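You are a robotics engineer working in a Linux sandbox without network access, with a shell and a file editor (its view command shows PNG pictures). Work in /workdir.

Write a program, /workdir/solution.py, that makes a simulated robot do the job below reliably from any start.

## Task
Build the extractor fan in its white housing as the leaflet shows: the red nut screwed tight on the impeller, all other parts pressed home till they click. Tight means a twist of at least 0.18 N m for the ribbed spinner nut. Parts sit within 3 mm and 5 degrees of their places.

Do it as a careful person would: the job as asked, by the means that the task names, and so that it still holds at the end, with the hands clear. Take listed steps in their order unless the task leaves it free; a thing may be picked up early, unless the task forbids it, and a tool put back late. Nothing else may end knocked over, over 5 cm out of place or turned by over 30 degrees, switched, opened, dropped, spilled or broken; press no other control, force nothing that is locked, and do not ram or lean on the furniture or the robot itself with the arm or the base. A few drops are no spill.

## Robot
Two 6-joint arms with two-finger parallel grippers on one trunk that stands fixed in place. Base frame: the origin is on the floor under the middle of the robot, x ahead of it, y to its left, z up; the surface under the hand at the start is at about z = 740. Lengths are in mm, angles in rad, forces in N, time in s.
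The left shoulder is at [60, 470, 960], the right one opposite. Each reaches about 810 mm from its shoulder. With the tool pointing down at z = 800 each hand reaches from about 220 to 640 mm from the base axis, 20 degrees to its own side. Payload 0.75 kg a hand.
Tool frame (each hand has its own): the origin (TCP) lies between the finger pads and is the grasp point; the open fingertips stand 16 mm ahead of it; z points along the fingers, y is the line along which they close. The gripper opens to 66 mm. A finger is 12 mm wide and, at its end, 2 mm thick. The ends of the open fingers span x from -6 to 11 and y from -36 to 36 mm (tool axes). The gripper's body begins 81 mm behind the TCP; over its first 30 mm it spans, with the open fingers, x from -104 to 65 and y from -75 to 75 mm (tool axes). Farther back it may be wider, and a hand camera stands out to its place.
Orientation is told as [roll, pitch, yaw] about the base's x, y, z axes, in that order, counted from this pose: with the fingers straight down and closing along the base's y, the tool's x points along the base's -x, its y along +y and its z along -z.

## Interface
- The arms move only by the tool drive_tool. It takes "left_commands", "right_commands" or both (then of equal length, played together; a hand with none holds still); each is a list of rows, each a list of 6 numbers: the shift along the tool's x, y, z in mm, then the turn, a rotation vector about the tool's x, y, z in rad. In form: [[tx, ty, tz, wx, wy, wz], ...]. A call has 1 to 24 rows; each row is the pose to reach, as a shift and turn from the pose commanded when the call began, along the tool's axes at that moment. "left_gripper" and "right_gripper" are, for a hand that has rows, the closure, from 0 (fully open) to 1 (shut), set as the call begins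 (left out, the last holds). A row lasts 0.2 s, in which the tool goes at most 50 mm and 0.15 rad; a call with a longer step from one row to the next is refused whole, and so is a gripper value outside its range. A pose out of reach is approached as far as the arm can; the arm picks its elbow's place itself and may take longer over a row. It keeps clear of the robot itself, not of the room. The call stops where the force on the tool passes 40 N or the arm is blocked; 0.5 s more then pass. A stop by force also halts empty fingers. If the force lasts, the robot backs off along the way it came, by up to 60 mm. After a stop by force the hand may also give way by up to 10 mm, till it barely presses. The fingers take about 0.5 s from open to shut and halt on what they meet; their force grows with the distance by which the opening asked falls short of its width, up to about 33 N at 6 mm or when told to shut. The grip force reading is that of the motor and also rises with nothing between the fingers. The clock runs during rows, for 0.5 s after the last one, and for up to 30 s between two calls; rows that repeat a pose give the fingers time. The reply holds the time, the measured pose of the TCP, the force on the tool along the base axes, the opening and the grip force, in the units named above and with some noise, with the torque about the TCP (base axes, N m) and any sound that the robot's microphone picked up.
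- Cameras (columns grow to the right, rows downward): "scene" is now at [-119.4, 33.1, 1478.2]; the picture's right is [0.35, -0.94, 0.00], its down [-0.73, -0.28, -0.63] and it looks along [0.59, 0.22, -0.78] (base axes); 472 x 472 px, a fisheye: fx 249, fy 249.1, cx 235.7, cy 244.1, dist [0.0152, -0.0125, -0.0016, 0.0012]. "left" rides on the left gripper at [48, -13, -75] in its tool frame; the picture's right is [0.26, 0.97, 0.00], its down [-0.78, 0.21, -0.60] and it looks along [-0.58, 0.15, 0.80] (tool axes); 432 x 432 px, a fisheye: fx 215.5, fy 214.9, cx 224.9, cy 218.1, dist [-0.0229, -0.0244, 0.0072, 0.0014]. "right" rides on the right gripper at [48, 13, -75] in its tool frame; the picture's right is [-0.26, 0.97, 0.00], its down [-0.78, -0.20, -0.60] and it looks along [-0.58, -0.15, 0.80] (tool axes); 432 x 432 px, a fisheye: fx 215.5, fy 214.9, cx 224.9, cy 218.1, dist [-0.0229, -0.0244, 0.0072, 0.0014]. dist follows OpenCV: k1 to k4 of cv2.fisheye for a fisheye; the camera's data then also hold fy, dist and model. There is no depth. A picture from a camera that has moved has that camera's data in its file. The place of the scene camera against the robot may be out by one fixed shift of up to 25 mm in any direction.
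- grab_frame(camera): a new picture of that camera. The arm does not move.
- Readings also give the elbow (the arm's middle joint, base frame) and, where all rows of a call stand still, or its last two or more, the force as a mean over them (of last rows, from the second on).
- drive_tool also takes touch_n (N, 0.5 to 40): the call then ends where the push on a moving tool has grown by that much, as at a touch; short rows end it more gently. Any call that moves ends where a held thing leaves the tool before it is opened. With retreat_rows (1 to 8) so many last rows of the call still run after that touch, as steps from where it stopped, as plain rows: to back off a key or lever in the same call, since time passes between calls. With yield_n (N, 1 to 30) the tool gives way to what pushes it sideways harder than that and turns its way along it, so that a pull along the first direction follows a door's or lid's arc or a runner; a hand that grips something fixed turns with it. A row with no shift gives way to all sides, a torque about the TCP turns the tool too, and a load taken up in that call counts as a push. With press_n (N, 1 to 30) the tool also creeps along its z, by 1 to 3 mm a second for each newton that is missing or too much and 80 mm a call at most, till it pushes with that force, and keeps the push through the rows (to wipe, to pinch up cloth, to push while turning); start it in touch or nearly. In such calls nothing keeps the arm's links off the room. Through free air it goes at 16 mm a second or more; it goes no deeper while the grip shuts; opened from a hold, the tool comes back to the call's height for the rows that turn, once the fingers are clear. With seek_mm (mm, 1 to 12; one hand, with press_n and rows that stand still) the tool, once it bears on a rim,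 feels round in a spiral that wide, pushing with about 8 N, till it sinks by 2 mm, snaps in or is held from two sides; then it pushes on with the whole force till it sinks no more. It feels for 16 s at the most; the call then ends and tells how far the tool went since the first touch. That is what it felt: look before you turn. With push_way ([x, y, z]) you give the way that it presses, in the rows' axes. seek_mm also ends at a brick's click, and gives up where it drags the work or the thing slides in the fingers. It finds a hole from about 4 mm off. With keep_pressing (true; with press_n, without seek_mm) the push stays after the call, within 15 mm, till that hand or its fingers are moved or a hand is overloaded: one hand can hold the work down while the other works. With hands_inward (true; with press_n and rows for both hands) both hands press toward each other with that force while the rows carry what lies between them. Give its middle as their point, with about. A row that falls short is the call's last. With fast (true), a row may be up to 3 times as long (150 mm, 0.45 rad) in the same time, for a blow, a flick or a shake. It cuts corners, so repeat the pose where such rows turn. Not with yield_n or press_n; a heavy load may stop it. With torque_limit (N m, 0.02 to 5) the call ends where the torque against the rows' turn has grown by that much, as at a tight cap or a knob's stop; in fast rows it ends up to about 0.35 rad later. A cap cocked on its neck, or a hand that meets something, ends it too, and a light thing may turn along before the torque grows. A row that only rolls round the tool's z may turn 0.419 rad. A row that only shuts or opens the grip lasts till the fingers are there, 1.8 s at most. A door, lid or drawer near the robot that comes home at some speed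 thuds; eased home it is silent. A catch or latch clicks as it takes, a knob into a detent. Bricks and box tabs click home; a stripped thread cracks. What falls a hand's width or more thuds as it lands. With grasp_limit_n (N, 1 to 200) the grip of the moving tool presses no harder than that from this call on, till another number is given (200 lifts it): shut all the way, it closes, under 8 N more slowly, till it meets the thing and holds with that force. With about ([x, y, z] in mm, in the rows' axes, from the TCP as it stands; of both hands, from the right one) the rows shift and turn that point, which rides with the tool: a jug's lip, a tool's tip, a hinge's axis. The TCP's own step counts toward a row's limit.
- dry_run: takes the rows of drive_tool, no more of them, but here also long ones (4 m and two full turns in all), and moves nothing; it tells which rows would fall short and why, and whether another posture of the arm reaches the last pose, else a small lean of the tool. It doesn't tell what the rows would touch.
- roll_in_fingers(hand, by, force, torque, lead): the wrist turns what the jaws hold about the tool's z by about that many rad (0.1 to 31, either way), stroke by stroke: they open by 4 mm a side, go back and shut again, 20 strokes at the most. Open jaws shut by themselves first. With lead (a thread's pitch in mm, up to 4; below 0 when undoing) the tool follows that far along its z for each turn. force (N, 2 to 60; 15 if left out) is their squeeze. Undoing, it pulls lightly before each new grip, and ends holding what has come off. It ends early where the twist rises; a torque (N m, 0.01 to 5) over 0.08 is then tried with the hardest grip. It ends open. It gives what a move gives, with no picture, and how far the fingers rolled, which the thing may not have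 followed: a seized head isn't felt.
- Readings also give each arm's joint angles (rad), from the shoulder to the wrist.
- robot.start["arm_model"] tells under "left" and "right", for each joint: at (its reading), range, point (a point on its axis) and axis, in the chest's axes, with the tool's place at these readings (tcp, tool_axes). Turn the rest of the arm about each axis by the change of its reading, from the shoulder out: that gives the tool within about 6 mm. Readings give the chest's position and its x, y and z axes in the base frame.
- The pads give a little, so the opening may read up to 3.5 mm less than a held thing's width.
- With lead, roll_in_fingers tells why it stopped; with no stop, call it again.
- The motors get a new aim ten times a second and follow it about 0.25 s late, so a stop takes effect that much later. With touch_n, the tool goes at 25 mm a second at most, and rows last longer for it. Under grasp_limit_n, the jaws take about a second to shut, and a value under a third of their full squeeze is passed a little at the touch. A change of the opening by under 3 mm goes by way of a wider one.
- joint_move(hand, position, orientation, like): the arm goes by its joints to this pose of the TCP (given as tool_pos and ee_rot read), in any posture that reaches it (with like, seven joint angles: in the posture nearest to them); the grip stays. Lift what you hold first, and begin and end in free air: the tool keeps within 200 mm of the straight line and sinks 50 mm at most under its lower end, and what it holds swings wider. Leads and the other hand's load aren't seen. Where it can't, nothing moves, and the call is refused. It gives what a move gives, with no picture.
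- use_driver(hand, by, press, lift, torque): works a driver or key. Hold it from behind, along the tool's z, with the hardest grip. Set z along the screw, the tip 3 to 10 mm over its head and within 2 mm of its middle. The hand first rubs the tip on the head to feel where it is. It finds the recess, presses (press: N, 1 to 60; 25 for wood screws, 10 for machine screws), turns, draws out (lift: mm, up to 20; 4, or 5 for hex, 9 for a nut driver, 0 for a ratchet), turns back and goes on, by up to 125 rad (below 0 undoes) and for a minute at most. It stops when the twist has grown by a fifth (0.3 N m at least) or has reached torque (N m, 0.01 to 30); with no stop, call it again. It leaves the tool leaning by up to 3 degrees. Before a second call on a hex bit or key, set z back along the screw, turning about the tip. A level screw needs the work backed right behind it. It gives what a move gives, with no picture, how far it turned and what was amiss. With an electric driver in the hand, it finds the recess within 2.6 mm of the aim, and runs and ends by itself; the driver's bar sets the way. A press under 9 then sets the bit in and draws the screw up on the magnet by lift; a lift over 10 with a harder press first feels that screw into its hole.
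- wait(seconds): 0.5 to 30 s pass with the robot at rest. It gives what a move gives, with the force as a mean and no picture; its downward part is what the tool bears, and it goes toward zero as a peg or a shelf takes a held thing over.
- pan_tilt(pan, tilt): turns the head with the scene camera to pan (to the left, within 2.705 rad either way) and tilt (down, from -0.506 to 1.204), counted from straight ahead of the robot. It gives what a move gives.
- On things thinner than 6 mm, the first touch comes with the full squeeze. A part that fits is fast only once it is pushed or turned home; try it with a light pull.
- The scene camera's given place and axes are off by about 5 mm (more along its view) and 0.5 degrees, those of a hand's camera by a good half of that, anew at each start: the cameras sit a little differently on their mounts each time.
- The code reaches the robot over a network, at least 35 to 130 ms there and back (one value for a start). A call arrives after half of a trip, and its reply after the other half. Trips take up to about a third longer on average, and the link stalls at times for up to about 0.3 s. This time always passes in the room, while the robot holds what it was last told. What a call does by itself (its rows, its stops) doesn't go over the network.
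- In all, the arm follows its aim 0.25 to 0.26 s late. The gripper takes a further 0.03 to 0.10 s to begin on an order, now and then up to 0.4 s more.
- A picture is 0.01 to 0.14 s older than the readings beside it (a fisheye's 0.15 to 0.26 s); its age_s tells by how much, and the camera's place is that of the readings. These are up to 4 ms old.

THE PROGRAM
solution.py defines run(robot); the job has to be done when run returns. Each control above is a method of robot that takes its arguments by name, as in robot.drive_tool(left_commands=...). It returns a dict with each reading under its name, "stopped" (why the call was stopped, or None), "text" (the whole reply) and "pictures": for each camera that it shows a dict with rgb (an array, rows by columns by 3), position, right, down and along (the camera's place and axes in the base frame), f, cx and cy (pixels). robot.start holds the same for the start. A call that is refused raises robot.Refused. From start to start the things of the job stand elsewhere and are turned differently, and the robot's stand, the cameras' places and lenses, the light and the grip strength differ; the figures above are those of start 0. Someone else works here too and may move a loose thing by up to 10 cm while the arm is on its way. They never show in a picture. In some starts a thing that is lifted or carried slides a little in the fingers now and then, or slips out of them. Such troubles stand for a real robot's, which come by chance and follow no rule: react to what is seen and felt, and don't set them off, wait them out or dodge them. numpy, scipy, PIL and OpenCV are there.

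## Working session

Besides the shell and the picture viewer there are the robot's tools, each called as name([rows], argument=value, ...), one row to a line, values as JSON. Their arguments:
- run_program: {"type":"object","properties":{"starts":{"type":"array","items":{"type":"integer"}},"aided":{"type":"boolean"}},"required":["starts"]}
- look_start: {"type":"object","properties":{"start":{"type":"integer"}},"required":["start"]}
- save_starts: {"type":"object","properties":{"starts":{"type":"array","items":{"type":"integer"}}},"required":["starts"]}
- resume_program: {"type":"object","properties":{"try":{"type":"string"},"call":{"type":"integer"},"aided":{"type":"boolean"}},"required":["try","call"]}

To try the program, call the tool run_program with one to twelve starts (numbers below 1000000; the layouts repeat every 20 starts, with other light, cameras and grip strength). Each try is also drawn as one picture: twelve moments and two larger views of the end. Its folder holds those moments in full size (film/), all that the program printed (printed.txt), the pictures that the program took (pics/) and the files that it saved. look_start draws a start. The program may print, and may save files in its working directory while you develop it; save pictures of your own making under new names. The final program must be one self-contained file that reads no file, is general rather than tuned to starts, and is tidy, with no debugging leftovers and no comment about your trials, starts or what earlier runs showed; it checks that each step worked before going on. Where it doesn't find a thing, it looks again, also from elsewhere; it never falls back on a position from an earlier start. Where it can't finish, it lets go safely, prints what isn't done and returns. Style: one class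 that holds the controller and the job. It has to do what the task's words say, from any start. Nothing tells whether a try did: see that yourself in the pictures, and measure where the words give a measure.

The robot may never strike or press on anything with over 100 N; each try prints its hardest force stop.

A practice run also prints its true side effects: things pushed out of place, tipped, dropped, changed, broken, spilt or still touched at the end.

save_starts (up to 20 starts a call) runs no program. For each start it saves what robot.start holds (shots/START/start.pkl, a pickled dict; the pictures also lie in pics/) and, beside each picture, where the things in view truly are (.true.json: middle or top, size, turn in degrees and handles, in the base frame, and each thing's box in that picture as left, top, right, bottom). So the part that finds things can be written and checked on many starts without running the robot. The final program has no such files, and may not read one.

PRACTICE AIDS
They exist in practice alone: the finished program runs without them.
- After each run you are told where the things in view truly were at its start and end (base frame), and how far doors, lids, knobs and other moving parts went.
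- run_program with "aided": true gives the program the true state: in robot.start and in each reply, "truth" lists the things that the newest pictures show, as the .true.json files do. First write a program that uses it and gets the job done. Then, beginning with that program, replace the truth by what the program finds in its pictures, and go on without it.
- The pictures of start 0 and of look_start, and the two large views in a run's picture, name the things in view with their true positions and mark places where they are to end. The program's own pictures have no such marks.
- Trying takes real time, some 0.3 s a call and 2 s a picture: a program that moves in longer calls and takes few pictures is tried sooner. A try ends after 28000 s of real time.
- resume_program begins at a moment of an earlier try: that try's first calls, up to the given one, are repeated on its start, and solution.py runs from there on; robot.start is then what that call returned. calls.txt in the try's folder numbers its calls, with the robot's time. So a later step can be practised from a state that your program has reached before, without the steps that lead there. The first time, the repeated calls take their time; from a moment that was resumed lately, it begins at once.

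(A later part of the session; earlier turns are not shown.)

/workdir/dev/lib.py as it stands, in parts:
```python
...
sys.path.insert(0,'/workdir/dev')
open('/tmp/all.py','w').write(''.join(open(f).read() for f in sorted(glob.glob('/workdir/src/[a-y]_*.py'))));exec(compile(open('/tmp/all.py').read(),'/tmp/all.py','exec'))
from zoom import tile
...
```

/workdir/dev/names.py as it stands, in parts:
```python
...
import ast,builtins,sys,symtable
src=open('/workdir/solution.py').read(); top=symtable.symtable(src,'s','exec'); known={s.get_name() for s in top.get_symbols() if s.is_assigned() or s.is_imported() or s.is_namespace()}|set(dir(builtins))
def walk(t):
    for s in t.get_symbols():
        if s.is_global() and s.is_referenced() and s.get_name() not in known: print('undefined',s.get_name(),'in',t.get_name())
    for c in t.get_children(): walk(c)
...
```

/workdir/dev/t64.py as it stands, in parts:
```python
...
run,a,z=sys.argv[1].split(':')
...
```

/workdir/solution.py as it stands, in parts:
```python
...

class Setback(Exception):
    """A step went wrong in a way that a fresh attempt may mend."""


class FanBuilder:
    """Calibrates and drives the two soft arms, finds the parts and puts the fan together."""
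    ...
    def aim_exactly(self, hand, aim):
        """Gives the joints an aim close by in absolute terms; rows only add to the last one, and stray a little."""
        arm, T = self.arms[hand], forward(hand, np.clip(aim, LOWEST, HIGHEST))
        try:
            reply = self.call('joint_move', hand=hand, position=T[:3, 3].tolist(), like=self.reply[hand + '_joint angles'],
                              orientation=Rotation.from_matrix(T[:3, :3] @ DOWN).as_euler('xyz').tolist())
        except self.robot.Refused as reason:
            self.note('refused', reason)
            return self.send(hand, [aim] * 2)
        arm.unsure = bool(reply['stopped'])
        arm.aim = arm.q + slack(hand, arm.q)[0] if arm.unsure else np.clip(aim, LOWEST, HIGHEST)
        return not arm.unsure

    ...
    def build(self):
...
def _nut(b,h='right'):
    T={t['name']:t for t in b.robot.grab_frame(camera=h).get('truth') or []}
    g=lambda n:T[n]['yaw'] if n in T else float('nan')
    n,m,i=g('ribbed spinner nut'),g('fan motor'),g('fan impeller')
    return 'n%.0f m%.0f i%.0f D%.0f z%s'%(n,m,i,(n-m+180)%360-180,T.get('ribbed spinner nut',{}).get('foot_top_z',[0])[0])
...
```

```bash
cd /workdir && cat src/f_handling.py
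```

```text
    # ------------------------------------------------------------ picking up and putting down

    def plan_grip(self, hand, name, fitting):
        """The best grip on a part where it stands, and with `fitting` one that serves at its seat too; or None."""
        job, place = JOBS[name], self.places[name]
        obstacles, toward = self.obstacles([name]), bearing(hand, place[:3, 3])
        square = MODELS[name].period == np.pi
        sides, leans = [(0, job.across)], job.leans
        if not fitting:
            leans += tuple(lean for lean in (35, 50, 28, 56, 20, 62) if lean not in leans)
            sides += [(90, np.ptp(MODELS[name].hull.corners[:, 0]))] * (name in ('timer', 'switch'))
        if square:
            headings = [(toward + wrap(np.degrees(yaw_of(place)) + side - toward, 180) + turn, side, across, abs(turn))
                        for side, across in sides for turn in range(-27, 28, 3) if abs(turn) < 7 or not fitting]
        else:
            headings = [(toward + turn, 0, job.across, abs(turn) / 25) for turn in range(-90, 91, 10)]
        options = []
        for (heading, side, across, cost), (rank, lean), spare in product(headings, enumerate(leans), (34, 18)):
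            facing = pose(rot_z(np.radians(heading)), place[:3, 3])
            goal = pose(leaning(heading, lean), apply(facing, job.corner) - leaning(heading, lean) @ TIP)
            if self.reachable(hand, goal):
                grip = Record(hand=hand, goal=goal, across=across, width=min(across + spare, OPENING), fitting=fitting,
                              then=None, held=inverse(goal) @ (facing @ pose(rot_z(np.radians(side))) if square else place))
                room = self.room(goal, grip.width, obstacles)
                if room > 0:
                    options.append((cost + side / 4 + rank - spare / 10 - 4 * min(room, 9), grip))
        return next((grip for _, grip in sorted(options, key=lambda option: option[0])
                     if not fitting or self.seat_for(hand, name, grip.held) is not None), None)

    def plan_rescue(self, hand, name):
        """A grip on a fallen part, with the pose to put it down in; or None.

        That pose is upright if a quarter turn of the hand can do it, else on its side with its top toward the arm.
        """
        model, place, obstacles = MODELS[name], self.places[name], self.obstacles([name])
        centre, leans, grips = apply(place, middle(model)), (50, -40, 42, -32, 30, 15, 0, -15, 56, 62), []
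        for askew, lean, axis, way in product((0, 12, -12, 24, -24), leans, range(3), (90, -90)):
            across = np.ptp(model.hull.corners[:, axis])
            if abs(place[2, axis]) < .5 and across < 50:
                square = leaning(np.degrees(np.arctan2(place[1, axis], place[0, axis])) + way, lean)
                rise = max(-7 if lean < 55 else -2.5, TABLE + 2.5 - centre[2]) + 6.5 * abs(square[2, 0])
                aligned = pose(square, centre - square @ [3.5, 0, TIP[2] - rise / square[2, 2]])
                grip = Record(hand=hand, goal=turned(aligned, rot_z(np.radians(askew)), centre), across=across,
                              width=min(across + 24, OPENING), fitting=False, held=inverse(aligned) @ place)
                if self.reachable(hand, grip.goal) and self.room(grip.goal, grip.width, obstacles) > 3:
                    grips.append(grip)
        spots = sorted(self.free_spots(hand, name), key=lambda spot: abs(norm(spot - SHOULDER[hand]) - 500))[:4]
        for standing, grip, spot, lean in product((True, False), grips, spots, leans):
            for turn in sorted(range(-180, 180, 20), key=abs):
                axes = leaning(bearing(hand, spot) + turn, lean) @ grip.held[:3, :3]
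                handy = abs(axes[2]).max() > .95 > abs(axes[2, 2]) and axes[:, 2] @ unit(SHOULDER[hand] - spot) > .3
                if upright(axes) if standing else handy:
                    grip.then = laid(model, axes, spot)
                    if self.suits(hand, name, grip.then @ inverse(grip.held), grip.across):
                        return grip

    def pose_for(self, hand, name, held, place, ignore=()):
        """A held part's pose at a place, turned so that the arm reaches it best and has room there; or None."""
        heading = heading_of(pose(held[:3, :3].T))
        askew = heading * (MODELS[name].period == np.pi)
        for turn in sorted(range(72, -73, -12), key=lambda option: abs(wrap(option - askew, 180))):
            T = pose(rot_z(np.radians(bearing(hand, place) + turn - heading)), place)
            if self.suits(hand, name, T @ inverse(held), JOBS[name].across, ignore):
                return T

    def suits(self, hand, name, tool, across, ignore=()):
        """Whether the hand reaches this pose easily and can let go of the part there."""
        obstacles = self.obstacles([name, 'motor', 'impeller', *ignore])
        return (self.reachable(hand, tool, bend=.3) and self.reachable(hand, shift(z=30) @ tool)
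                and self.room(tool, min(across + JOBS[name].play, OPENING), obstacles) > 1)

    def seat_for(self, hand, name, held):
        """A held part's pose in the fan, or None if the hand can't put it there with this grip."""
        seat = self.housing @ shift(*JOBS[name].seat)
        if MODELS[name].period != np.pi:
            return self.pose_for(hand, name, held, seat[:3, 3], ['housing'] * (JOBS[name].seat[2] < 0))
        if self.suits(hand, name, seat @ inverse(held), JOBS[name].across):
            return seat

    def close_in(self, hand, name, goal, width, heights):
        """Takes the hand down by stages to a grip on a loose thing, with an eye on that.

        Gives the grip as corrected on the way, or None if the thing is not where it was thought to be or the hand
        did not get there.
        """
        planned, pictures = self.places[name], []
        self.go(hand, shift(z=heights[0]) @ goal, OPENING)
        for height in heights[1:]:
            pictures.append(self.look(hand))
            found = self.refine(pictures, name, self.places[name], (8, 5, 3, 2, 1.5)[len(pictures) > 1:]).pose
            newest = self.refine(pictures[-1:], name, found)
            self.note('near', name, newest.share, newest.count, norm((newest.pose - found)[:3, 3]), found)
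            shaded = name == 'stand' and len(pictures) > 1
            if not convincing(name, newest, .5 if shaded else 1) or norm((newest.pose - found)[:3, 3]) > 4:
                self.lift(hand, 70 - height)
                return self.locate(name)
            self.places[name] = found
            change = shift(*(found - planned)[:3, 3]) if name == 'impeller' else found @ inverse(planned)
            if norm((change @ goal - goal)[:3, 3]) > 12 or abs(yaw_of(change)) > .1:
                self.lift(hand, 70 - height)
                return None
            if height:
                self.move(hand, shift(z=height) @ change @ goal, width=width)
        if self.settle(hand, change @ goal, across=1., along=1., turn=.017) < 3:
            return change @ goal
        self.lift(hand, 70)

    def pick(self, name, grip):
        """Grips a part where it is. Tells whether it is in the fingers."""
        hand, arm = grip.hand, self.arms[grip.hand]
        goal = self.close_in(hand, name, grip.goal, grip.width, (70, 30, 6, 0))
        if goal is None:
            return False
        self.bear(hand, width=grip.across + 10, rest=0)
        self.set_jaws(hand, 0, 3, grasp_limit_n=200)
        self.note('gripped', name, arm.width)
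        if not -5 < arm.width - grip.across < (1 if grip.fitting else 14):
            self.set_jaws(hand, grip.width)
            self.lift(hand, 60)
            self.locate(name)
            return False
        place = self.places.pop(name)
        arm.part, arm.gripped = name, arm.width
        arm.held = inverse(self.tool(hand)) @ (place if name == 'impeller' else goal @ grip.held)
        arm.held[1, 3] = grip.held[1, 3]
        return True

    def best_grip(self, name):
        """A grip on a part where it is, if possible one that serves at its seat too; or None."""
        hand = JOBS[name].hand
        if name not in self.places:
            return None
        if not upright(self.places[name]):
            return self.plan_rescue(hand, name) or self.plan_rescue(OTHER[hand], name)
        return (self.plan_grip(hand, name, True) or self.plan_grip(hand, name, False)
                or self.plan_grip(OTHER[hand], name, False))

    def make_room(self, name):
        """Sets aside a loose part that keeps the hands from this one."""
        for other in [part for part in JOBS if part in self.places and part not in self.seated + [name]]:
            place = self.places.pop(other)
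            helps = self.best_grip(name)
            self.places[other] = place
            grip = helps and self.best_grip(other)
            if grip and self.pick(other, grip):
                return self.put_down(grip.hand, grip.then)

    def fetch(self, name):
        """Takes a part in the hand that fits it, by way of a handier place if need be. Gives its seat."""
        arm = self.arms[JOBS[name].hand]
        if self.setbacks and not any(option.part for option in self.arms.values()):
            self.locate(name)
        for _ in range(10):
            seat = self.seat_for(JOBS[name].hand, name, arm.held) if arm.part == name else None
            if seat is not None:
                return seat
            for hand in HANDS:
                if self.arms[hand].part:
                    self.put_down(hand)
            grip = self.best_grip(name)
            if not grip:
                self.locate(name)
                grip = self.best_grip(name)
            if not grip:
                self.make_room(name)
            elif self.pick(name, grip) and not grip.fitting:
                self.put_down(grip.hand, grip.then)
                if grip.then is not None:
                    self.locate(name)
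        raise Setback(f'the {name} could not be picked up')

    def release(self, hand):
        """Lets go of the held part where it is, and lifts the hand off it.

        A tipped slat is wedged in its slots and would pry the cover up if the hand's weight came off it first.
        """
        arm = self.arms[hand]
        self.bear(hand, 2.5 * (arm.part in SLATS))
        name, arm.part = arm.part, None
        self.places[name] = self.tool(hand) @ arm.held
        self.set_jaws(hand, min(arm.gripped + JOBS[name].play, OPENING))
        self.lift(hand, 35)

    def free_spots(self, hand, name):
        """Places on the table with room for a part, first those that both hands reach."""
        needed, obstacles = min(norm(MODELS[name].hull.corners[:, :2]).max() + 40, 135), self.obstacles([name])
        spots = grid((350, 380, 410, 320), np.array([0, 40, -40, 80, -80, 140, 200, 280]) * SIDE[hand], TABLE)
        return [spot for spot in spots if min(distance(body, T, spot[None] + [0, 0, 10]) for body, T in obstacles) > needed]

    def put_down(self, hand, place=None):
        """Puts the held part down in a given pose, or stands it on a free spot."""
        arm = self.arms[hand]
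        places = [place] if place is not None else (self.pose_for(hand, arm.part, arm.held, spot)
                                                    for spot in self.free_spots(hand, arm.part))
        place = next((place for place in places if place is not None), None)
        if place is None:
            raise Setback(f'there is no room to put the {arm.part} down')
        self.go(hand, shift(z=25) @ place @ inverse(arm.held), speed=25)
        self.approach(hand, place, 5, within=2.)
        self.lower(hand, place, -4, 2., step=2.)
        name = arm.part
        self.release(hand)
        self.places[name] = place

    # ------------------------------------------------------------ putting in

    def offset(self, hand, seat):
        """How far the held part is from its seat, along the base's axes."""
        return (self.tool(hand) @ self.arms[hand].held - seat)[:3, 3]

    def step_to(self, hand, part, force=None):
        """One short move that takes the held part to a pose, bearing down with `force` if that is given."""
        arm = self.arms[hand]
        return self.follow(hand, [self.motor_angles(hand, part @ inverse(arm.held), arm.q)], force=force)

    def approach(self, hand, seat, height, within=.7, turn=.012):
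        """Brings the held part down, or up, to `height` above its seat, and lines it up there."""
        arm = self.arms[hand]
        if self.offset(hand, seat)[2] > height + 9:
            self.move(hand, shift(z=height + 6) @ seat @ inverse(arm.held), speed=10)
        self.step_to(hand, shift(z=height + .4 * max(self.offset(hand, seat)[2] - height, 0)) @ seat)
        if self.settle(hand, shift(z=height) @ seat @ inverse(arm.held), within, turn=turn, point=arm.held[:3, 3]) > 5:
            self.lift(hand, 20, 6)
            raise Setback(f'the {hand} hand did not line up')

    def lower(self, hand, seat, until, limit, force=0., step=3., enough=0.):
        """Lowers the held part toward its seat till it is at height `until` or bears `limit` N.

        With `enough`, it goes on after a click till it bears that much, and under load it does not steer sideways.
        """
        height, catches = self.offset(hand, seat)[2], self.catches
        for _ in range(40):
            if self.catches > catches:
                limit = min(limit, enough)
            if height < until or (self.catches > catches and not enough):
                break
            aside = self.offset(hand, seat)[:2] * bool(enough and force > 4)
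            moved = self.step_to(hand, shift(*aside, height - (step if force < 6 else 1)) @ seat, force)
            before, height = height, self.offset(hand, seat)[2]
            self.note('lower', force, self.offset(hand, seat), self.arms[hand].width)
            if not moved:
                break
            if before - height < .3 * step:
                if force >= limit:
                    break
                force = min(force + max(2.5, force / 4), limit)
            elif before - height > .8 * step:
                force = max(force - 2.5, 0)
        return height

    def swung(self, hand, T, way):
        """Pose T after the arm's waist has swung it so many mm to the left."""
        return turned(T, rot_z(way / norm((T[:3, 3] - SHOULDER[hand])[:2])), SHOULDER[hand])

    def sweep(self, hand, seat, start, until, pull=21):
        """Draws the held part, bearing lightly, from `start` mm beside its seat across it, till it sinks or has passed.

        Only the waist turns for this: it is the softest joint, so the part stays where its seat catches it.
        """
        catches, aside = self.catches, self.swung(hand, seat, np.sign(start))[:3, 3] - seat[:3, 3]
        for way in np.sign(start) * np.arange(0, -pull - 1, -3):
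            place = self.offset(hand, seat)
            self.note('sweep', way, place)
            if place[2] < until or place @ aside < -3 or self.catches > catches:
                break
            self.step_to(hand, shift(z=place[2] - 2) @ self.swung(hand, seat, way), 2.5)

    def present(self, hand, seat):
        """Holds the part over its seat, where both cameras measure it."""
        arm = self.arms[hand]
        height = JOBS[arm.part].hover
        hover = shift(z=height) @ seat @ inverse(arm.held)
        self.go(hand, hover, speed=25)
        self.watch(OTHER[hand], apply(seat, [0, 0, height]), [shift(z=z) @ hover for z in (-height, 0, 20, 40)])
        self.settle(hand, hover, across=2, along=3, turn=.03, tries=3)
        if not self.measure_held(hand):
            raise Setback(f'the {arm.part} was not seen in the fingers')

    def insert(self, hand, seat):
        """Feels the held part past the rim of its seat and pushes it home."""
        name = self.arms[hand].part
        job, outward = JOBS[name], unit((seat[:3, 3] - SHOULDER[hand]) * [1, 1, 0])
        entered = job.rim - 5
        for out, aside in ((0, 0), (0, 2), (1.3, 2), (-1.3, 2), (0, -2), (2.4, 2), (-2.4, 2)):
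            aim, catches = shift(*out * outward) @ seat, self.catches
            self.approach(hand, self.swung(hand, aim, aside), job.rim + 3)
            self.lower(hand, self.swung(hand, aim, aside), entered, 2.5, step=2.5)
            if aside and self.catches <= catches:
                self.sweep(hand, aim, aside, entered)
            if self.catches <= catches:
                self.lower(hand, aim, entered, min(job.limit, 8), 2.5)
            if self.catches <= catches and self.offset(hand, seat)[2] < job.rim - 1:
                self.lower(hand, aim, -6, job.limit, 2.5)
            if self.offset(hand, seat)[2] < (3.5 if name == 'impeller' else entered + (3 if self.catches > catches else 1)):
                return
        self.lift(hand, job.hover - self.offset(hand, seat)[2], 6)
        raise Setback(f'the {name} did not go into its seat')

    def press(self, name, limit, drag=0):
        """Presses on a seated part with the shut fingers, and draws it `drag` mm to the left meanwhile.

        A narrow top is pressed with the sloping side of the fingertips, which needs less exact an aim.
        """
        job = JOBS[name]
        hand, narrow = 'right' if name in SLATS else job.hand, job.across < 10
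        point = apply(self.places[name], job.button)
        axes = leaning(bearing(hand, point), 55) if narrow else leaning(bearing(hand, point) + 20 * SIDE[hand], 42)
        point += narrow * (4 * unit(axes[:, 2] * [1, 1, 0]) - [0, 0, 1])
        goal, seat = pose(axes, point - axes @ TIP), pose(None, point)
        self.go(hand, shift(z=25) @ goal, 0)
        self.arms[hand].held = inverse(goal) @ seat
        self.approach(hand, seat, 11 if drag else 5, within=1.)
        self.lower(hand, seat, -6, limit, enough=FIRMLY)
        for way in steps(0, drag, 3) if drag else ():
            self.step_to(hand, shift(y=way, z=self.offset(hand, seat)[2] - 1) @ seat, limit)
        self.bear(hand)
        self.lift(hand, 25)

    def press_hub(self, limit):
        """Presses the motor home by the impeller's hub, since a push on the nut does not work its catch."""
        hand, seat = JOBS['nut'].hand, shift(z=-1.5) @ self.housing
        axes = leaning(bearing(hand, seat[:3, 3]), 46)
        goal = pose(axes, seat[:3, 3] - axes @ TIP)
        self.go(hand, shift(z=45) @ goal, 40)
        self.arms[hand].held = inverse(goal) @ seat
        self.approach(hand, seat, 5, within=1.)
        self.bear(hand, 0., width=0, grasp_limit_n=2)
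        self.lower(hand, seat, -6, limit, step=2.)
        self.bear(hand, width=40)
        self.lift(hand, 45)

    def press_home(self, name):
        """Presses a part, and any that may have come loose meanwhile, till all catches have been heard to take."""
        wanted = sum(part not in ('impeller', 'nut') for part in self.seated)
        if 'cover' in self.seated:
            suspects = [name] + ['cover'] * (name != 'cover') + [part for part in SLATS if part in self.done][::-1]
        else:
            suspects = [part for part in self.seated[::-1] if part not in ('impeller', 'nut')]
        for limit, part in product((10., 16.), suspects):
            if self.catches < wanted and part == 'motor' and 'impeller' in self.seated:
                self.press_hub(limit)
            elif self.catches < wanted:
                self.press(part, limit)
        if self.catches < wanted:
            raise Setback(f'the {name} did not click home')
        self.catches = wanted
```

```bash
cd /workdir && cat src/g_job.py src/h_slats.py src/i_build.py; cat dev/hooks.py dev/e14.py dev/e22.py dev/ed.py
```

```text
    # ------------------------------------------------------------ the nut

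    def nut_grip(self, hand, turn, height=2.):
        """The tool pose around the nut on the shaft, `turn` degrees off the arm's own direction."""
        axis = apply(self.places['nut'], [0, 0, height])
        axes = leaning(bearing(hand, axis) + turn, 48)
        return pose(axes, axis + 4 * unit(axes[:, 2] * [1, 1, 0]) - axes @ TIP)

    def grip_height(self, hand):
        """How far the fingertips are above the nut's foot."""
        return apply(self.tool(hand), TIP)[2] - self.places['nut'][2, 3]

    def nut_turn(self, hand):
        """By how many degrees the hand is turned off the arm's own direction to the nut."""
        return heading_of(self.tool(hand)) - bearing(hand, self.housing[:3, 3])

    def swing(self, hand, poses, **options):
        """Takes the hand through a row of true poses."""
        path = [self.arms[hand].q]
        for T in poses:
            path.append(self.motor_angles(hand, T, path[-1]))
        return self.follow(hand, path[1:], **options)

    def watch_nut(self, hand):
        """Brings the other hand to where it sees the nut and is out of the way of the strokes."""
        self.watch(OTHER[hand], self.places['nut'][:3, 3],
                   [shift(z=z) @ self.nut_grip(hand, turn) for turn in (-42, -20, 0, 38) for z in (0, 25)])

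    def surround_nut(self, hand, turn, height=2., within=2.):
        """Brings the open jaws to both sides of the nut on the shaft. Tells whether they are there."""
        goal = self.nut_grip(hand, turn, height)
        if norm(apply(self.tool(hand), TIP) - apply(goal, TIP)) > 14 or self.arms[hand].width < 30:
            self.go(hand, shift(z=25) @ goal, 40)
            self.move(hand, goal, 8)
        else:
            self.swing(hand, [self.nut_grip(hand, angle, height) for angle in steps(self.nut_turn(hand), turn, 8.5)])
        return self.settle(hand, goal, within, within, .04, tries=5) < 2 / within

    def turn_nut(self, hand, firm):
        """Grips the nut, turns it on and lets go. Tells whether the fingers kept to it, clear of the impeller.

        The hand bears down meanwhile, for a slight pull to the side is enough to unseat the motor.
        """
        arm, kept = self.arms[hand], False
        self.bear(hand, 1., width=0, grasp_limit_n=7.5)
        if -1.5 < self.grip_height(hand) < 5.5:
            if firm:
                self.set_jaws(hand, 0, 2, grasp_limit_n=200)
            start, axis = self.tool(hand), self.housing[:3, 3]
            angles = steps(0, (-30 if firm else -38) - self.nut_turn(hand), 3.5 if firm else 5.5)
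            self.swing(hand, [turned(start, rot_z(np.radians(angle)), axis) for angle in angles],
                       force=6.5 if firm else 2.)
            kept = arm.width > 21 and self.grip_height(hand) > -.8
        self.note('stroke', firm, kept, arm.width, apply(self.tool(hand), TIP) - self.places['nut'][:3, 3], self.catches, _nut(self) if firm else '')
        if firm or arm.unsure:
            self.bear(hand, width=35)
        else:
            self.set_jaws(hand, 35, 1)
        if arm.unsure:
            self.aim_exactly(hand, arm.aim)
        return kept

    def light_stroke(self, hand):
        self.press_home('nut')
        if self.surround_nut(hand, 38):
            self.turn_nut(hand, firm=False)

    def firm_stroke(self, hand):
        """One short stroke with the full grip. Tells whether the nut withstood it, so that the whole rotor turned."""
        self.press_home('nut')
        if not self.surround_nut(hand, 10, height=3.2, within=1.2):
            return False
        before = self.blade_angle(hand)
        kept = self.turn_nut(hand, firm=True)
        gone = (before - self.blade_angle(hand) + .12) % MODELS['impeller'].period - .12
        self.note('blades', np.degrees(gone))
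        return kept and gone > .1

    def blade_angle(self, hand):
        """The turn of the impeller on the shaft, or NaN if it isn't seen."""
        guesses = [self.places['impeller'] @ turn for turn in turns(8, MODELS['impeller'].period)]
        found = self.measure('impeller', guesses[0], [hand], [.7, .7, .7, 0, 0, .3], guesses[1:])
        return np.nan if found is None else yaw_of(found)

    def start_nut(self, hand, seat):
        """Stands the held nut on the shaft, with a grip so light that it finds its own way, and starts the thread."""
        self.set_jaws(hand, 0, 3, grasp_limit_n=1.5)
        self.measure_held(hand)
        self.arms[hand].part, self.places['nut'] = None, shift(z=7.5) @ seat
        self.approach(hand, seat, 13, .5)
        for _ in range(2):
            self.lower(hand, seat, 6.5, 0, step=1.5)
        self.watch_nut(hand)
        self.turn_nut(hand, firm=False)

    def nut_height(self, hand):
        """Measures how far the nut on the shaft still stands off the impeller."""
        seat, last = self.housing @ shift(*JOBS['nut'].seat), self.places['nut']
        for _ in range(2):
            found = self.measure('nut', last, HANDS, [1.5, 1.5, 3, .02, .02, 0], [shift(z=-3) @ last])
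            if found is not None and norm((found - seat)[:2, 3]) < 3.5:
                self.places['nut'] = shift(z=max((found - seat)[2, 3], 0)) @ seat
                return (found - seat)[2, 3]
            self.lift(hand, 20)
        self.seated.remove('nut')
        raise Setback('the nut is not on the shaft')

    def tighten_nut(self, hand):
        """Runs the nut down the shaft with light strokes, then pulls it tight with firm ones.

        The motor yields in its seat at about 0.25 N m, well above the twist that the nut needs. So the nut is tight
        once several firm strokes have turned the whole rotor instead of the nut.
        """
        if self.setbacks:
            self.watch_nut(hand)
            self.surround_nut(hand, 0)
        before, height = np.inf, self.nut_height(hand)
        while height > 1.3:
            if height > before - .15:
                raise Setback('the nut does not run down the shaft')
            for _ in range(int(np.clip((height - .7) / STROKE, 4, 10))):
                self.light_stroke(hand)
                self.places['nut'] = shift(z=-.9 * STROKE) @ self.places['nut']
            before, height = height, self.nut_height(hand)
        self.note('checkpoint', 'nutdown')
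        self.places['nut'] = self.housing @ shift(*JOBS['nut'].seat)
        for _ in range(int(max(height, 0) / STROKE) + 2):
            self.light_stroke(hand)
        withstood = 0
        for _ in range(24):
            if withstood < 5 and not self.cracked:
                withstood += self.firm_stroke(hand)
        tight = withstood == 5 and not self.cracked and self.nut_height(hand) < 1.5
        self.lift(hand, 35)
        if not tight:
            raise Setback('the nut is not tight')

    # ------------------------------------------------------------ the slats

    def least_sway(self, hand, slat, held, elbow):
        """By how many degrees a held slat has to tip about its length for the hand to reach this place; or None."""
        for sway in sorted(range(-20, 21, 2), key=abs):
            tool = tipped(slat, sway, 0, 10) @ inverse(held)
            if all(self.reachable(hand, shift(z=z) @ tool, elbow=elbow) for z in (0, 25)):
                return sway

    def slat_seat(self, hand):
        """The held slat's pose in its slots, tipped as far as the arm's reach demands."""
        arm = self.arms[hand]
        seat = self.housing @ shift(*JOBS[arm.part].seat)
        sway = self.least_sway(hand, tipped(seat, 0, DIP), arm.held, .53)
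        return tipped(seat, 20 if sway is None else sway, 0)

    def plan_slat(self, hand, name):
        """The grip on the next slat in the stand that needs the least tipping and stretching; or None."""
        job, options = JOBS[name], []
        notch, seat = self.places['stand'] @ shift(NOTCHES[self.stock[0]], 0, 10), self.housing @ shift(*job.seat)
        for lean, along, start in product(job.leans, (0, 15, 30, 49), turns(2, 2 * np.pi)):
            axes = leaning(-90, lean)
            held = inverse(pose(axes, job.corner + [0, along, 0] - axes @ TIP))
            sways = [self.least_sway(hand, notch @ start, held, .45), self.least_sway(hand, seat, held, .55)]
            goal = tipped(notch @ start, sways[0] or 0, 0, 14) @ inverse(held)
            if None not in sways and self.room(goal, 22, self.obstacles(['stand'])) > 12:
                turn = abs(wrap(heading_of(goal) + 90, 360))
                stretch = max(.92 - self.motor_angles(hand, tipped(seat, sways[1], 0) @ inverse(held))[2], 0)
                options.append((abs(sways[0]) + abs(sways[1]) + 25 * stretch + along / 12 + abs(lean - 48) / 20 + turn / 90,
                                Record(goal=goal, held=held, square=not sways[0])))
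        return min(options, key=lambda option: option[0])[1] if options else None

    def fetch_slat(self, name):
        """Draws the next slat out of the stand."""
        hand = JOBS[name].hand
        arm = self.arms[hand]
        for _ in range(6):
            if arm.part:
                return
            grip = 'stand' in self.places and self.plan_slat(hand, name)
            if not grip:
                self.locate('stand')
            elif self.close_in(hand, 'stand', grip.goal, 22, (80, 30, 6, 0)) is not None:
                self.bear(hand, rest=0)
                self.set_jaws(hand, 0 if grip.square else 3.5, 4, grasp_limit_n=200)
                self.note('gripped', name, arm.width, to_twist(grip.held) * [1, 1, 1, 57, 57, 57], grip.square)
                self.lift(hand, 30, 8)
                self.set_jaws(hand, 0, 2)
                if 2 < arm.width < 6:
                    self.stock = self.stock[1:]
                    arm.part, arm.gripped, arm.held = name, arm.width, grip.held
                else:
                    self.set_jaws(hand, 22)
        raise Setback(f'the {name} could not be picked up')

    def slat_ends(self, name, seat, cameras):
        """How high a slat's left and right ends stand over their places, or None if it isn't seen at its slots."""
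        guesses = [shift(y=(left - right) / 8, z=(left + right) / 2) @ tipped(seat, 0, (left - right) / 2.1)
                   for left, right in product((2, 6, 10, 14), repeat=2)]
        found = self.measure(name, guesses[0], cameras, [.6, 1.5, 2, .04, .003, .003], guesses[1:])
        return None if found is None else apply(inverse(seat) @ found, [[0, 60, 0], [0, -60, 0]])[:, 2]

    def insert_slat(self, hand):
        """Dips the held slat's far end into its slot, and slides it on till the near end drops in too."""
        name = self.arms[hand].part
        job = JOBS[name]
        for out in (0, 0, 1.3, -1.3):
            self.present(hand, self.slat_seat(hand))
            seat = self.slat_seat(hand)
            aim = shift(x=out) @ seat
            dipped = tipped(aim, 0, DIP)
            self.approach(hand, self.swung(hand, dipped, 2.5), job.rim + 6)
            self.lower(hand, self.swung(hand, dipped, 2.5), 5, 2.5, step=2.5)
            self.sweep(hand, dipped, 2.5, 5, pull=12)
            for limit in (job.limit, job.limit + 3):
                self.lower(hand, aim, 4 if limit == job.limit else 1, limit, 2.5)
                self.bear(hand, 2.5)
                ends, offset = self.slat_ends(name, seat, [OTHER[hand]]), self.offset(hand, seat)
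                self.note('ends', ends, offset[:3], np.degrees(self.arms[hand].q[2]))
                highest = offset[2] + 5 if ends is None else ends.max()
                if highest < job.rim - 3 and abs(offset[0]) < 4:
                    return
                if highest > job.rim - .5:
                    break
            self.lift(hand, 22, 5)
        raise Setback(f'the {name} did not go into its slots')

    def fit_slat(self, name):
        """Takes a slat from the stand to its slots, and sees to it that both of its ends are down in them."""
        job = JOBS[name]
        seat = self.housing @ shift(*job.seat)
        if name in self.places:
            self.rest(job.hand)
            self.watch(OTHER[job.hand], seat[:3, 3], [])
        else:
            self.fetch_slat(name)
            self.insert_slat(job.hand)
            self.release(job.hand)
        ends = self.slat_ends(name, seat, HANDS)
        self.note('ends', ends)
        if ends is None:
            raise Setback(f'the {name} is not in its slots')
        self.places[name] = seat
        if ends.max() > job.rim - 3:
            self.press(name, 4., drag=9 * np.sign(ends[1] - ends[0]))
            raise Setback(f'the {name} caught on the rim of a slot')

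    # ------------------------------------------------------------ the job

    def fit_part(self, name):
        """Puts one part in and makes it fast, going on from wherever an earlier attempt left off."""
        hand = JOBS[name].hand
        if name not in self.seated:
            if name in SLATS:
                self.fit_slat(name)
            else:
                seat = self.fetch(name)
                self.present(hand, seat)
                if name == 'nut':
                    self.start_nut(hand, seat)
                else:
                    self.insert(hand, seat)
                    self.release(hand)
                    self.places[name] = self.housing @ shift(*JOBS[name].seat)
            self.seated.append(name)
            self.note('checkpoint', name.split()[0] + 'in')
        if name == 'nut':
            self.tighten_nut(hand)
        elif name in ('capacitor', 'timer', 'switch') + SLATS:
            self.press(name, 10. if name in SLATS else FIRMLY)
        self.press_home(name)

    def fit_all(self):
        """Fits the parts in the leaflet's order, each with a few attempts."""
        for name in JOBS:
            self.setbacks = 0
            while name not in self.done:
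                try:
                    self.fit_part(name)
                    self.done.append(name)
                    self.note('RESULT', name, self.catches)
                    self.note('checkpoint', name.split()[0])
                except (Setback, self.robot.Refused) as reason:
                    self.note('Setback', reason)
                    self.setbacks += 1
                    if self.setbacks > 4:
                        raise
                    print(f'Trying again: {reason}.')

    def withdraw(self):
        """Sets down whatever is still held and takes both hands clear of the work."""
        for hand, arm in self.arms.items():
            with suppress(Setback, self.robot.Refused):
                if arm.part:
                    self.put_down(hand)
            with suppress(Setback, self.robot.Refused):
                self.rest(hand)

    def build(self):
        try:
            self.learn_arms()
            self.survey('right', ('cover', 'nut', 'capacitor', 'timer', 'switch'))
            self.rest('right')
            self.survey('left', ('stand', 'impeller', 'motor'))
            self.note('checkpoint', 'survey')
            self.fit_all()
            print('The fan is built.')
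        except (Setback, self.robot.Refused) as reason:
            print(f'Stopped: {reason}. Not done:', ', '.join(name for name in JOBS if name not in self.done))
        self.withdraw()

import sys as _sys, pickle as _pickle, traceback as _tb, time as _time, base64 as _b64
np.set_printoptions(precision=2,suppress=True,linewidth=220,legacy='1.25')
_LOG=open('log.txt','w'); _PICS=[]
def _fmt(a):
    if isinstance(a,np.ndarray) and a.shape==(4,4): return 'T'+str(np.round(np.r_[a[:3,3],np.degrees(to_twist(a)[3:])],1))
    if isinstance(a,(float,np.floating)): return '%.2f'%a
    return str(a).replace('\n','')
def _state(b): return {k:v for k,v in vars(b).items() if k not in('robot','reply')}
def _note(self,*a):
    if a[0]=='picture':
        p=a[1]; p.index=len(_PICS); _PICS.append(p); p.tools={h:self.tool(h) for h in HANDS}; p.places=dict(self.places); p.held={h:(x.part,x.held) for h,x in self.arms.items()}; a=('picture',p.index,p.hand)
    if a[0]=='checkpoint':
        self.call('wait',seconds=.5); _pickle.dump((self.robot.n,_state(self)),open('ck_%s.pkl'%a[1],'wb'))
    _LOG.write('%.1f c%d '%(self.reply['time'],getattr(self.robot,'n',0))+' '.join(_fmt(x) for x in a)+'\n'); _LOG.flush()
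FanBuilder.note=_note
class _Count:
    def __init__(s,r): s._r=r; s.n=0; s.start=r.start; s.Refused=r.Refused; s.replies=[]; s.last=r.start
    def __getattr__(s,k):
        f=getattr(s._r,k)
        def g(**kw):
            r=f(**kw); s.n+=1
            s.replies.append((k,kw,{a:b for a,b in r.items() if a!='pictures'}))
            if k=='drive_tool':
                for h in HANDS:
                    if h+'_commands' not in kw and norm(np.array(r[h+'_tool_pos'])-s.last[h+'_tool_pos'])>4: _LOG.write('   c%d !! BUMP %s %s\n'%(s.n,h,np.array(r[h+'_tool_pos'])-s.last[h+'_tool_pos']))
            if 'left_tool_pos' in r: s.last=r
            extra=[l for l in r['text'].split('\n') if not any(l.startswith(w) for w in ('left','right','time','chest','head','taken','stops so','waited'))]
            if extra: _LOG.write('   c%d !! %s\n'%(s.n,' | '.join(extra)[:300]))
            if k=='grab_frame': s.last_truth=r.get('truth')
            if k=='grab_frame' and r.get('truth'):
                T=r['truth']['things'] if isinstance(r['truth'],dict) else r['truth']
                now={(t['name'],*t['centre'],t['yaw'],t['tilt']) for t in T}; new=now-getattr(_Count,'seen',set()); _Count.seen=now|getattr(_Count,'seen',set())
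                if new and s.n>8: _LOG.write('   truth '+'; '.join('%s %d %d %d y%d t%d'%((t[0].replace('fan ','').replace(' module','').replace('ribbed spinner ','').replace('grille ',''),)+t[1:]) for t in sorted(new))+'\n')
            return r
        return g
def _dump(b):
    pics=[{k:(v.astype(np.uint8) if k=='rgb' else None if k=='classes' else v) for k,v in vars(p).items() if not k.startswith('_')} for p in _PICS]
    _pickle.dump(dict(pics=pics,replies=b.robot.replies,state=_state(b)),open('dump.pkl','wb'))
def run(robot):
    b=FanBuilder(_Count(robot))
    if _RESUME:
        _Count.seen={(t['name'],*t['centre'],t['yaw'],t['tilt']) for t in robot.start.get('truth') or []}
        b.robot.n,st=_pickle.loads(_b64.b64decode(_RESUME)); st.pop("sounds",0); b.__dict__.update(st); b.take_reading(robot.start)
    try: experiment(b)
    except Exception: _LOG.write(' '.join('%s:%d'%(f.name,f.lineno) for f in _tb.extract_tb(_sys.exc_info()[2]))+' Error '+repr(_sys.exc_info()[1])+'\n'); print(_tb.format_exc()[-120:])
    _LOG.flush(); _dump(b)
def _nut(b,h='right'):
    T={t['name']:t for t in b.robot.grab_frame(camera=h).get('truth') or []}
    g=lambda n:T[n]['yaw'] if n in T else float('nan')
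    n,m,i=g('ribbed spinner nut'),g('fan motor'),g('fan impeller')
    return 'n%.0f m%.0f i%.0f D%.0f z%s'%(n,m,i,(n-m+180)%360-180,T.get('ribbed spinner nut',{}).get('foot_top_z',[0])[0])
def experiment(b):
    if not _RESUME: return b.build()
    try: b.fit_all()
    except Setback as e: print('Stopped',e)
    b.withdraw()
_pick=FanBuilder.pick; _TODO=None
def _pick_and_drop(b,name,g):
    global _TODO,rng
    if _TODO is None:
        rng=np.random.default_rng(int(abs(b.housing[0,3])*1000)%9973); _TODO=list(rng.choice(['motor','nut','capacitor','timer','switch'],2,replace=False))
    ok=_pick(b,name,g)
    if not ok or name not in _TODO: return ok
    _TODO.remove(name); hand=g.hand
    arm=b.arms[hand]; home=(b.tool(hand)@arm.held)[:3,3]
    for k in range(400):
        ax=leaning(rng.uniform(-180,180),rng.uniform(-42,-25)); p=home+np.r_[rng.normal(0,15+k*.4,2),rng.uniform(40,60)]
        T=pose(ax,p+[0,0,20*(name=='motor')])
        if b.reachable(hand,T) and b.room(T,50,b.obstacles())>15 and min(distance(x,y,np.array([[*(T@arm.held)[:2,3],750]])) for x,y in b.obstacles())>45: break
    else: return ok
    b.go(hand,T); at=(b.tool(hand)@arm.held)[:3,3]; arm.part=None
    b.set_jaws(hand,OPENING); b.places[name]=pose(None,[*at[:2],TABLE]); b.lift(hand,40)
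    T=[t for t in b.robot.grab_frame(camera=hand).get('truth') or [] if name in t['name']]
    raise Setback('DROP %s %s'%(name,(T[0]['centre'],T[0]['tilt']) if T else None))
FanBuilder.pick=_pick_and_drop
def experiment(b):
    if not _RESUME: return b.build()
    try: b.fit_all()
    except Setback as e: print('Stopped',e)
    b.withdraw()
def sub(p,old,new):
    s=open(p).read(); assert old in s,(p,old); open(p,'w').write(s.replace(old,new,1))
def cut(p,a,b,new):
    s=open(p).read(); i=s.index(a); j=s.index(b,i) if b else len(s); open(p,'w').write(s[:i]+new+s[j:])
A,B,C,D,E,F,G,H,I=['/workdir/src/'+n+'.py' for n in 'a_geometry b_vision c_models d_control e_seeing f_handling g_job h_slats i_build'.split()]
```

```bash
cd /workdir && cat > final.py <<'EOF'
import ast,glob
s=''.join(open(f).read() for f in sorted(glob.glob('/workdir/src/[a-y]_*.py')))
lines=s.split('\n'); drop=set()
for n in ast.walk(ast.parse(s)):
    if isinstance(n,ast.Expr) and isinstance(n.value,ast.Call) and getattr(n.value.func,'attr','')=='note':
        drop|=set(range(n.lineno-1,n.end_lineno))
s='\n'.join(l for i,l in enumerate(lines) if i not in drop).rstrip('\n')+'\n\n\ndef run(robot):\n    FanBuilder(robot).build()\n'
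s=s.replace('\n\nclass Setback','\n\n\n# ---------------------------------------------------------------- the controller and the job\n\n\nclass Setback') if '# ---------------------------------------------------------------- the controller' not in s else s
s=s.replace('except self.robot.Refused as reason:\n            return self.send','except self.robot.Refused:\n            return self.send')
ast.parse(s); assert 'note(' not in s and '_nut(self' not in s.replace('_nut(self, hand','')
open('/workdir/solution.py','w').write(s); print(len(s.split('\n')),'lines')
EOF
python3 final.py; python3 -c "import pyflakes" ; cat dev/t64.py; cd dev; python3 t64.py 066_start72:728:746 | cut -c1-330
```

```text
1831 lines
exec(open('/workdir/dev/lib.py').read())
run,a,z=sys.argv[1].split(':')
P,d=load(run); R=d['replies']
for i in range(int(a),int(z)+1):
    k,kw,r=R[i-1]
    print('---',i,k,{x:(len(y) if 'commands' in x else y) for x,y in kw.items() if x not in('like','orientation','position')})
    print(' | '.join(l for l in r['text'].split('\n') if not any(w in l for w in('joint angles','elbow','chest','head','moment',(sys.argv[2] if len(sys.argv)>2 else 'zzz')))))
--- 728 joint_move {'hand': 'right'}
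time: 1146.0 | left_tool_pos: [565.9, 56.0, 906.3] | left_ee_rot: [-0.056, -0.843, -1.489] | left_force: [-0.6, 0.3, 0.0] | left_grip_width: 65.6 | left_finger_force: 0.0 | right_tool_pos: [642.0, -377.2, 759.3] | right_ee_rot: [0.031, 0.283, -1.236] | right_force: [5.7, -0.2, 1.4] | right_grip_width: 51.8 | right_finger_force: 
--- 729 joint_move {'hand': 'right'}
time: 1147.0 | left_tool_pos: [565.9, 56.0, 906.3] | left_ee_rot: [-0.056, -0.843, -1.489] | left_force: [0.4, -0.7, -0.6] | left_grip_width: 65.6 | left_finger_force: 0.0 | right_tool_pos: [641.8, -377.4, 762.2] | right_ee_rot: [0.033, 0.283, -1.236] | right_force: [23.6, 1.8, -5.1] | right_grip_width: 51.8 | right_finger_force
--- 730 drive_tool {'right_gripper': 0.4242424242424242, 'right_commands': 1}
time: 1148.0 | left_tool_pos: [565.9, 56.0, 906.3] | left_ee_rot: [-0.056, -0.843, -1.489] | left_force: [0.1, -0.2, -0.3] | left_grip_width: 65.6 | left_finger_force: 0.0 | right_tool_pos: [643.4, -377.2, 765.9] | right_ee_rot: [0.042, 0.279, -1.232] | right_force: [-15.2, -1.1, -0.6] | right_grip_width: 37.9 | right_finger_for
--- 731 drive_tool {'grasp_limit_n': 200, 'right_gripper': 1.0, 'right_commands': 3}
time: 1149.5 | left_tool_pos: [565.9, 56.0, 906.3] | left_ee_rot: [-0.056, -0.843, -1.489] | left_force: [-0.5, -0.6, -0.2] | left_mean force: [0.18, 0.12, 0.04] | left_grip_width: 65.6 | left_finger_force: 0.1 | right_tool_pos: [643.8, -377.1, 766.4] | right_ee_rot: [0.042, 0.281, -1.233] | right_force: [-1.6, 1.1, 0.0] | right
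--- 732 drive_tool {'right_commands': 4}
time: 1151.4 | left_tool_pos: [565.9, 56.0, 906.3] | left_ee_rot: [-0.056, -0.843, -1.489] | left_force: [0.5, 0.7, 0.0] | left_grip_width: 65.6 | left_finger_force: 0.0 | right_tool_pos: [644.7, -377.9, 846.0] | right_ee_rot: [0.054, 0.276, -1.227] | right_force: [-4.8, -0.2, -3.9] | right_grip_width: 32.2 | right_finger_force:
--- 733 drive_tool {'right_commands': 24}
time: 1157.0 | left_tool_pos: [565.9, 56.0, 906.3] | left_ee_rot: [-0.056, -0.843, -1.489] | left_force: [-0.4, -0.7, 0.8] | left_grip_width: 65.6 | left_finger_force: 0.0 | right_tool_pos: [360.2, -152.8, 835.1] | right_ee_rot: [0.031, -1.052, -0.005] | right_force: [3.5, 7.6, -7.0] | right_grip_width: 32.2 | right_finger_force
--- 734 drive_tool {'right_commands': 2}
time: 1158.2 | left_tool_pos: [565.9, 56.0, 906.3] | left_ee_rot: [-0.056, -0.843, -1.489] | left_force: [-0.2, -0.1, -0.2] | left_grip_width: 65.6 | left_finger_force: 0.0 | right_tool_pos: [334.9, -145.7, 831.8] | right_ee_rot: [0.012, -1.047, 0.126] | right_force: [1.9, 6.8, -8.2] | right_grip_width: 32.2 | right_finger_force
--- 735 drive_tool {'right_commands': 4}
time: 1159.7 | left_tool_pos: [565.9, 56.0, 906.3] | left_ee_rot: [-0.056, -0.843, -1.489] | left_force: [0.5, 0.8, 0.2] | left_grip_width: 65.6 | left_finger_force: 0.1 | right_tool_pos: [335.5, -148.0, 782.2] | right_ee_rot: [0.023, -1.047, 0.11] | right_force: [-1.9, -4.9, 5.5] | right_grip_width: 32.2 | right_finger_force: 3
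--- 736 drive_tool {'right_commands': 3}
time: 1160.7 | left_tool_pos: [565.9, 56.0, 906.3] | left_ee_rot: [-0.056, -0.843, -1.489] | left_force: [0.6, 0.2, 0.0] | left_grip_width: 65.6 | left_finger_force: 0.0 | right_tool_pos: [335.7, -147.8, 782.3] | right_ee_rot: [0.025, -1.047, 0.11] | right_force: [-2.7, -5.2, 5.0] | right_grip_width: 32.2 | right_finger_force: 3
--- 737 drive_tool {'right_commands': 2}
time: 1161.8 | left_tool_pos: [565.9, 56.0, 906.3] | left_ee_rot: [-0.056, -0.843, -1.489] | left_force: [0.2, -0.6, 0.4] | left_grip_width: 65.6 | left_finger_force: 0.1 | right_tool_pos: [335.9, -147.6, 782.6] | right_ee_rot: [0.024, -1.049, 0.108] | right_force: [-1.7, -5.0, 4.0] | right_grip_width: 32.2 | right_finger_force:
--- 738 drive_tool {'right_commands': 2}
time: 1163.2 | left_tool_pos: [565.9, 56.0, 906.3] | left_ee_rot: [-0.056, -0.843, -1.489] | left_force: [1.0, -0.7, -0.2] | left_grip_width: 65.6 | left_finger_force: 0.1 | right_tool_pos: [336.1, -146.9, 776.4] | right_ee_rot: [0.023, -1.049, 0.115] | right_force: [-2.8, -4.7, 6.2] | right_grip_width: 32.2 | right_finger_force
--- 739 drive_tool {'right_commands': 2}
time: 1164.5 | left_tool_pos: [565.9, 56.0, 906.3] | left_ee_rot: [-0.056, -0.843, -1.489] | left_force: [-0.2, -0.2, 0.5] | left_grip_width: 65.6 | left_finger_force: 0.1 | right_tool_pos: [337.7, -146.1, 776.5] | right_ee_rot: [0.026, -1.052, 0.11] | right_force: [-3.0, -5.2, 5.9] | right_grip_width: 32.2 | right_finger_force:
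--- 740 drive_tool {'right_commands': 2}
time: 1165.9 | left_tool_pos: [565.9, 56.0, 906.3] | left_ee_rot: [-0.056, -0.843, -1.489] | left_force: [0.2, 0.8, -0.2] | left_grip_width: 65.6 | left_finger_force: 0.0 | right_tool_pos: [338.1, -144.9, 776.4] | right_ee_rot: [0.045, -1.058, 0.093] | right_force: [-1.8, -3.9, 6.2] | right_grip_width: 32.2 | right_finger_force:
--- 741 drive_tool {'right_commands': 2}
time: 1167.2 | left_tool_pos: [565.9, 56.0, 906.3] | left_ee_rot: [-0.056, -0.843, -1.489] | left_force: [-1.0, 0.2, -0.4] | left_grip_width: 65.6 | left_finger_force: 0.1 | right_tool_pos: [338.2, -144.6, 776.5] | right_ee_rot: [0.045, -1.059, 0.093] | right_force: [-0.4, -4.1, 4.4] | right_grip_width: 32.2 | right_finger_force
--- 742 drive_tool {'right_commands': 2}
time: 1168.6 | left_tool_pos: [565.9, 56.0, 906.3] | left_ee_rot: [-0.056, -0.843, -1.489] | left_force: [0.4, -0.3, 0.3] | left_grip_width: 65.6 | left_finger_force: 0.1 | right_tool_pos: [338.2, -144.4, 776.6] | right_ee_rot: [0.047, -1.059, 0.092] | right_force: [-0.8, -3.4, 5.2] | right_grip_width: 32.2 | right_finger_force:
--- 743 drive_tool {'right_commands': 2}
time: 1169.9 | left_tool_pos: [565.9, 56.0, 906.3] | left_ee_rot: [-0.056, -0.843, -1.489] | left_force: [0.6, -0.5, -0.6] | left_grip_width: 65.6 | left_finger_force: 0.1 | right_tool_pos: [338.4, -144.3, 776.6] | right_ee_rot: [0.047, -1.061, 0.092] | right_force: [-0.8, -3.9, 4.9] | right_grip_width: 32.2 | right_finger_force
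--- 744 drive_tool {'right_commands': 2}
time: 1171.3 | left_tool_pos: [565.9, 56.0, 906.3] | left_ee_rot: [-0.056, -0.843, -1.489] | left_force: [0.4, -0.5, -0.2] | left_grip_width: 65.6 | left_finger_force: 0.1 | right_tool_pos: [338.5, -144.2, 776.6] | right_ee_rot: [0.047, -1.061, 0.092] | right_force: [-1.4, -2.6, 4.9] | right_grip_width: 32.2 | right_finger_force
--- 745 drive_tool {'right_commands': 2}
time: 1172.6 | left_tool_pos: [565.9, 56.0, 906.3] | left_ee_rot: [-0.056, -0.843, -1.489] | left_force: [0.1, 0.2, -0.5] | left_grip_width: 65.6 | left_finger_force: 0.0 | right_tool_pos: [338.5, -144.0, 776.6] | right_ee_rot: [0.047, -1.061, 0.091] | right_force: [-0.3, -3.2, 4.0] | right_grip_width: 32.2 | right_finger_force:
--- 746 drive_tool {'right_commands': 5}
time: 1174.5 | left_tool_pos: [565.9, 56.0, 906.3] | left_ee_rot: [-0.056, -0.843, -1.487] | left_force: [-0.1, -0.7, -0.5] | left_grip_width: 65.6 | left_finger_force: 0.0 | right_tool_pos: [338.8, -144.2, 810.1] | right_ee_rot: [0.058, -1.049, 0.092] | right_force: [1.8, 6.3, -8.3] | right_grip_width: 32.2 | right_finger_forceTraceback (most recent call last):
  File "<string>", line 1, in <module>
    import pyflakes
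ModuleNotFoundError: No module named 'pyflakes'
```

```bash
cd /workdir && grep -n -E "c7[2-5][0-9] " runs/066_start72*/log.txt | cut -c1-260 | head -50
```

```text
553:1138.4 c721 picture 106 right
554:1138.4 c721 near switch 0.71 36 0.10 T[ 626.5 -367.4  749.    36.4   84.6  -36.4]
555:1141.5 c724 picture 107 right
556:1141.5 c724 near switch 0.72 48 0.09 T[ 626.5 -367.3  749.3   36.4   84.6  -36.4]
557:1144.5 c727 picture 108 right
558:1144.5 c727 near switch 0.66 54 0.32 T[ 626.5 -367.3  749.5   36.2   84.6  -36.2]
559:1147.0 c729 settled right 2 [-0.02  0.06  0.04  0.18 -0.07  0.2 ]
560:1149.5 c731 gripped switch 32.20
561:1149.5 c731 go right 27.23 51.80 T[ 337.3 -142.1  787.5   -9.1  117.5    5.8]
562:1161.8 c737 refused it found no way there; nothing moved
563:1163.2 c738 refused it found no way there; nothing moved
564:1164.5 c739 refused it found no way there; nothing moved
565:1165.9 c740 refused it found no way there; nothing moved
566:1167.2 c741 refused it found no way there; nothing moved
567:1168.6 c742 refused it found no way there; nothing moved
568:1169.9 c743 refused it found no way there; nothing moved
569:1171.3 c744 refused it found no way there; nothing moved
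570:1172.6 c745 settled right 8 [ -2.55  -4.64 -15.27  -1.08   0.25  -0.25]
571:1174.5 c746 Setback the right hand did not line up
572:1174.5 c746 go right 30.60 17.50 T[491.1  -2.3 844.    0.2 104.7   0.1]
573:1180.9 c749 watch left 230 90 37
574:1180.9 c749 go left 24.05 0.00 T[484.5 110.5 908.1 106.  106.  -35.5]
575:1186.4 c753 settled right 2 [ 0.61 -0.56 -0.26  0.67  0.91  0.69]
577:1188.7 c756 picture 109 left
578:1190.3 c758 picture 110 right
579:1190.3 c758 align left 0.75 156 [ 0.35  0.68 -0.29 -0.08  0.11  0.05]
580:1190.3 c758 align right 0.53 170 [-1.11  0.48  0.01  0.32 -0.35 -0.01]
581:1190.3 c758 measure switch 0.28 27 [ 0.43  0.22 -0.07 -3.87  3.28 -0.98] T[-73.    2.5  22.1  -4.3   1.9  -1.4] [7, 2, 3, 4, 2, 3]
582:1190.3 c758 Setback the switch was not seen in the fingers
583:1190.3 c758 go right 28.10 15.00 T[491.1  -2.3 844.    0.2 104.7   0.1]
```

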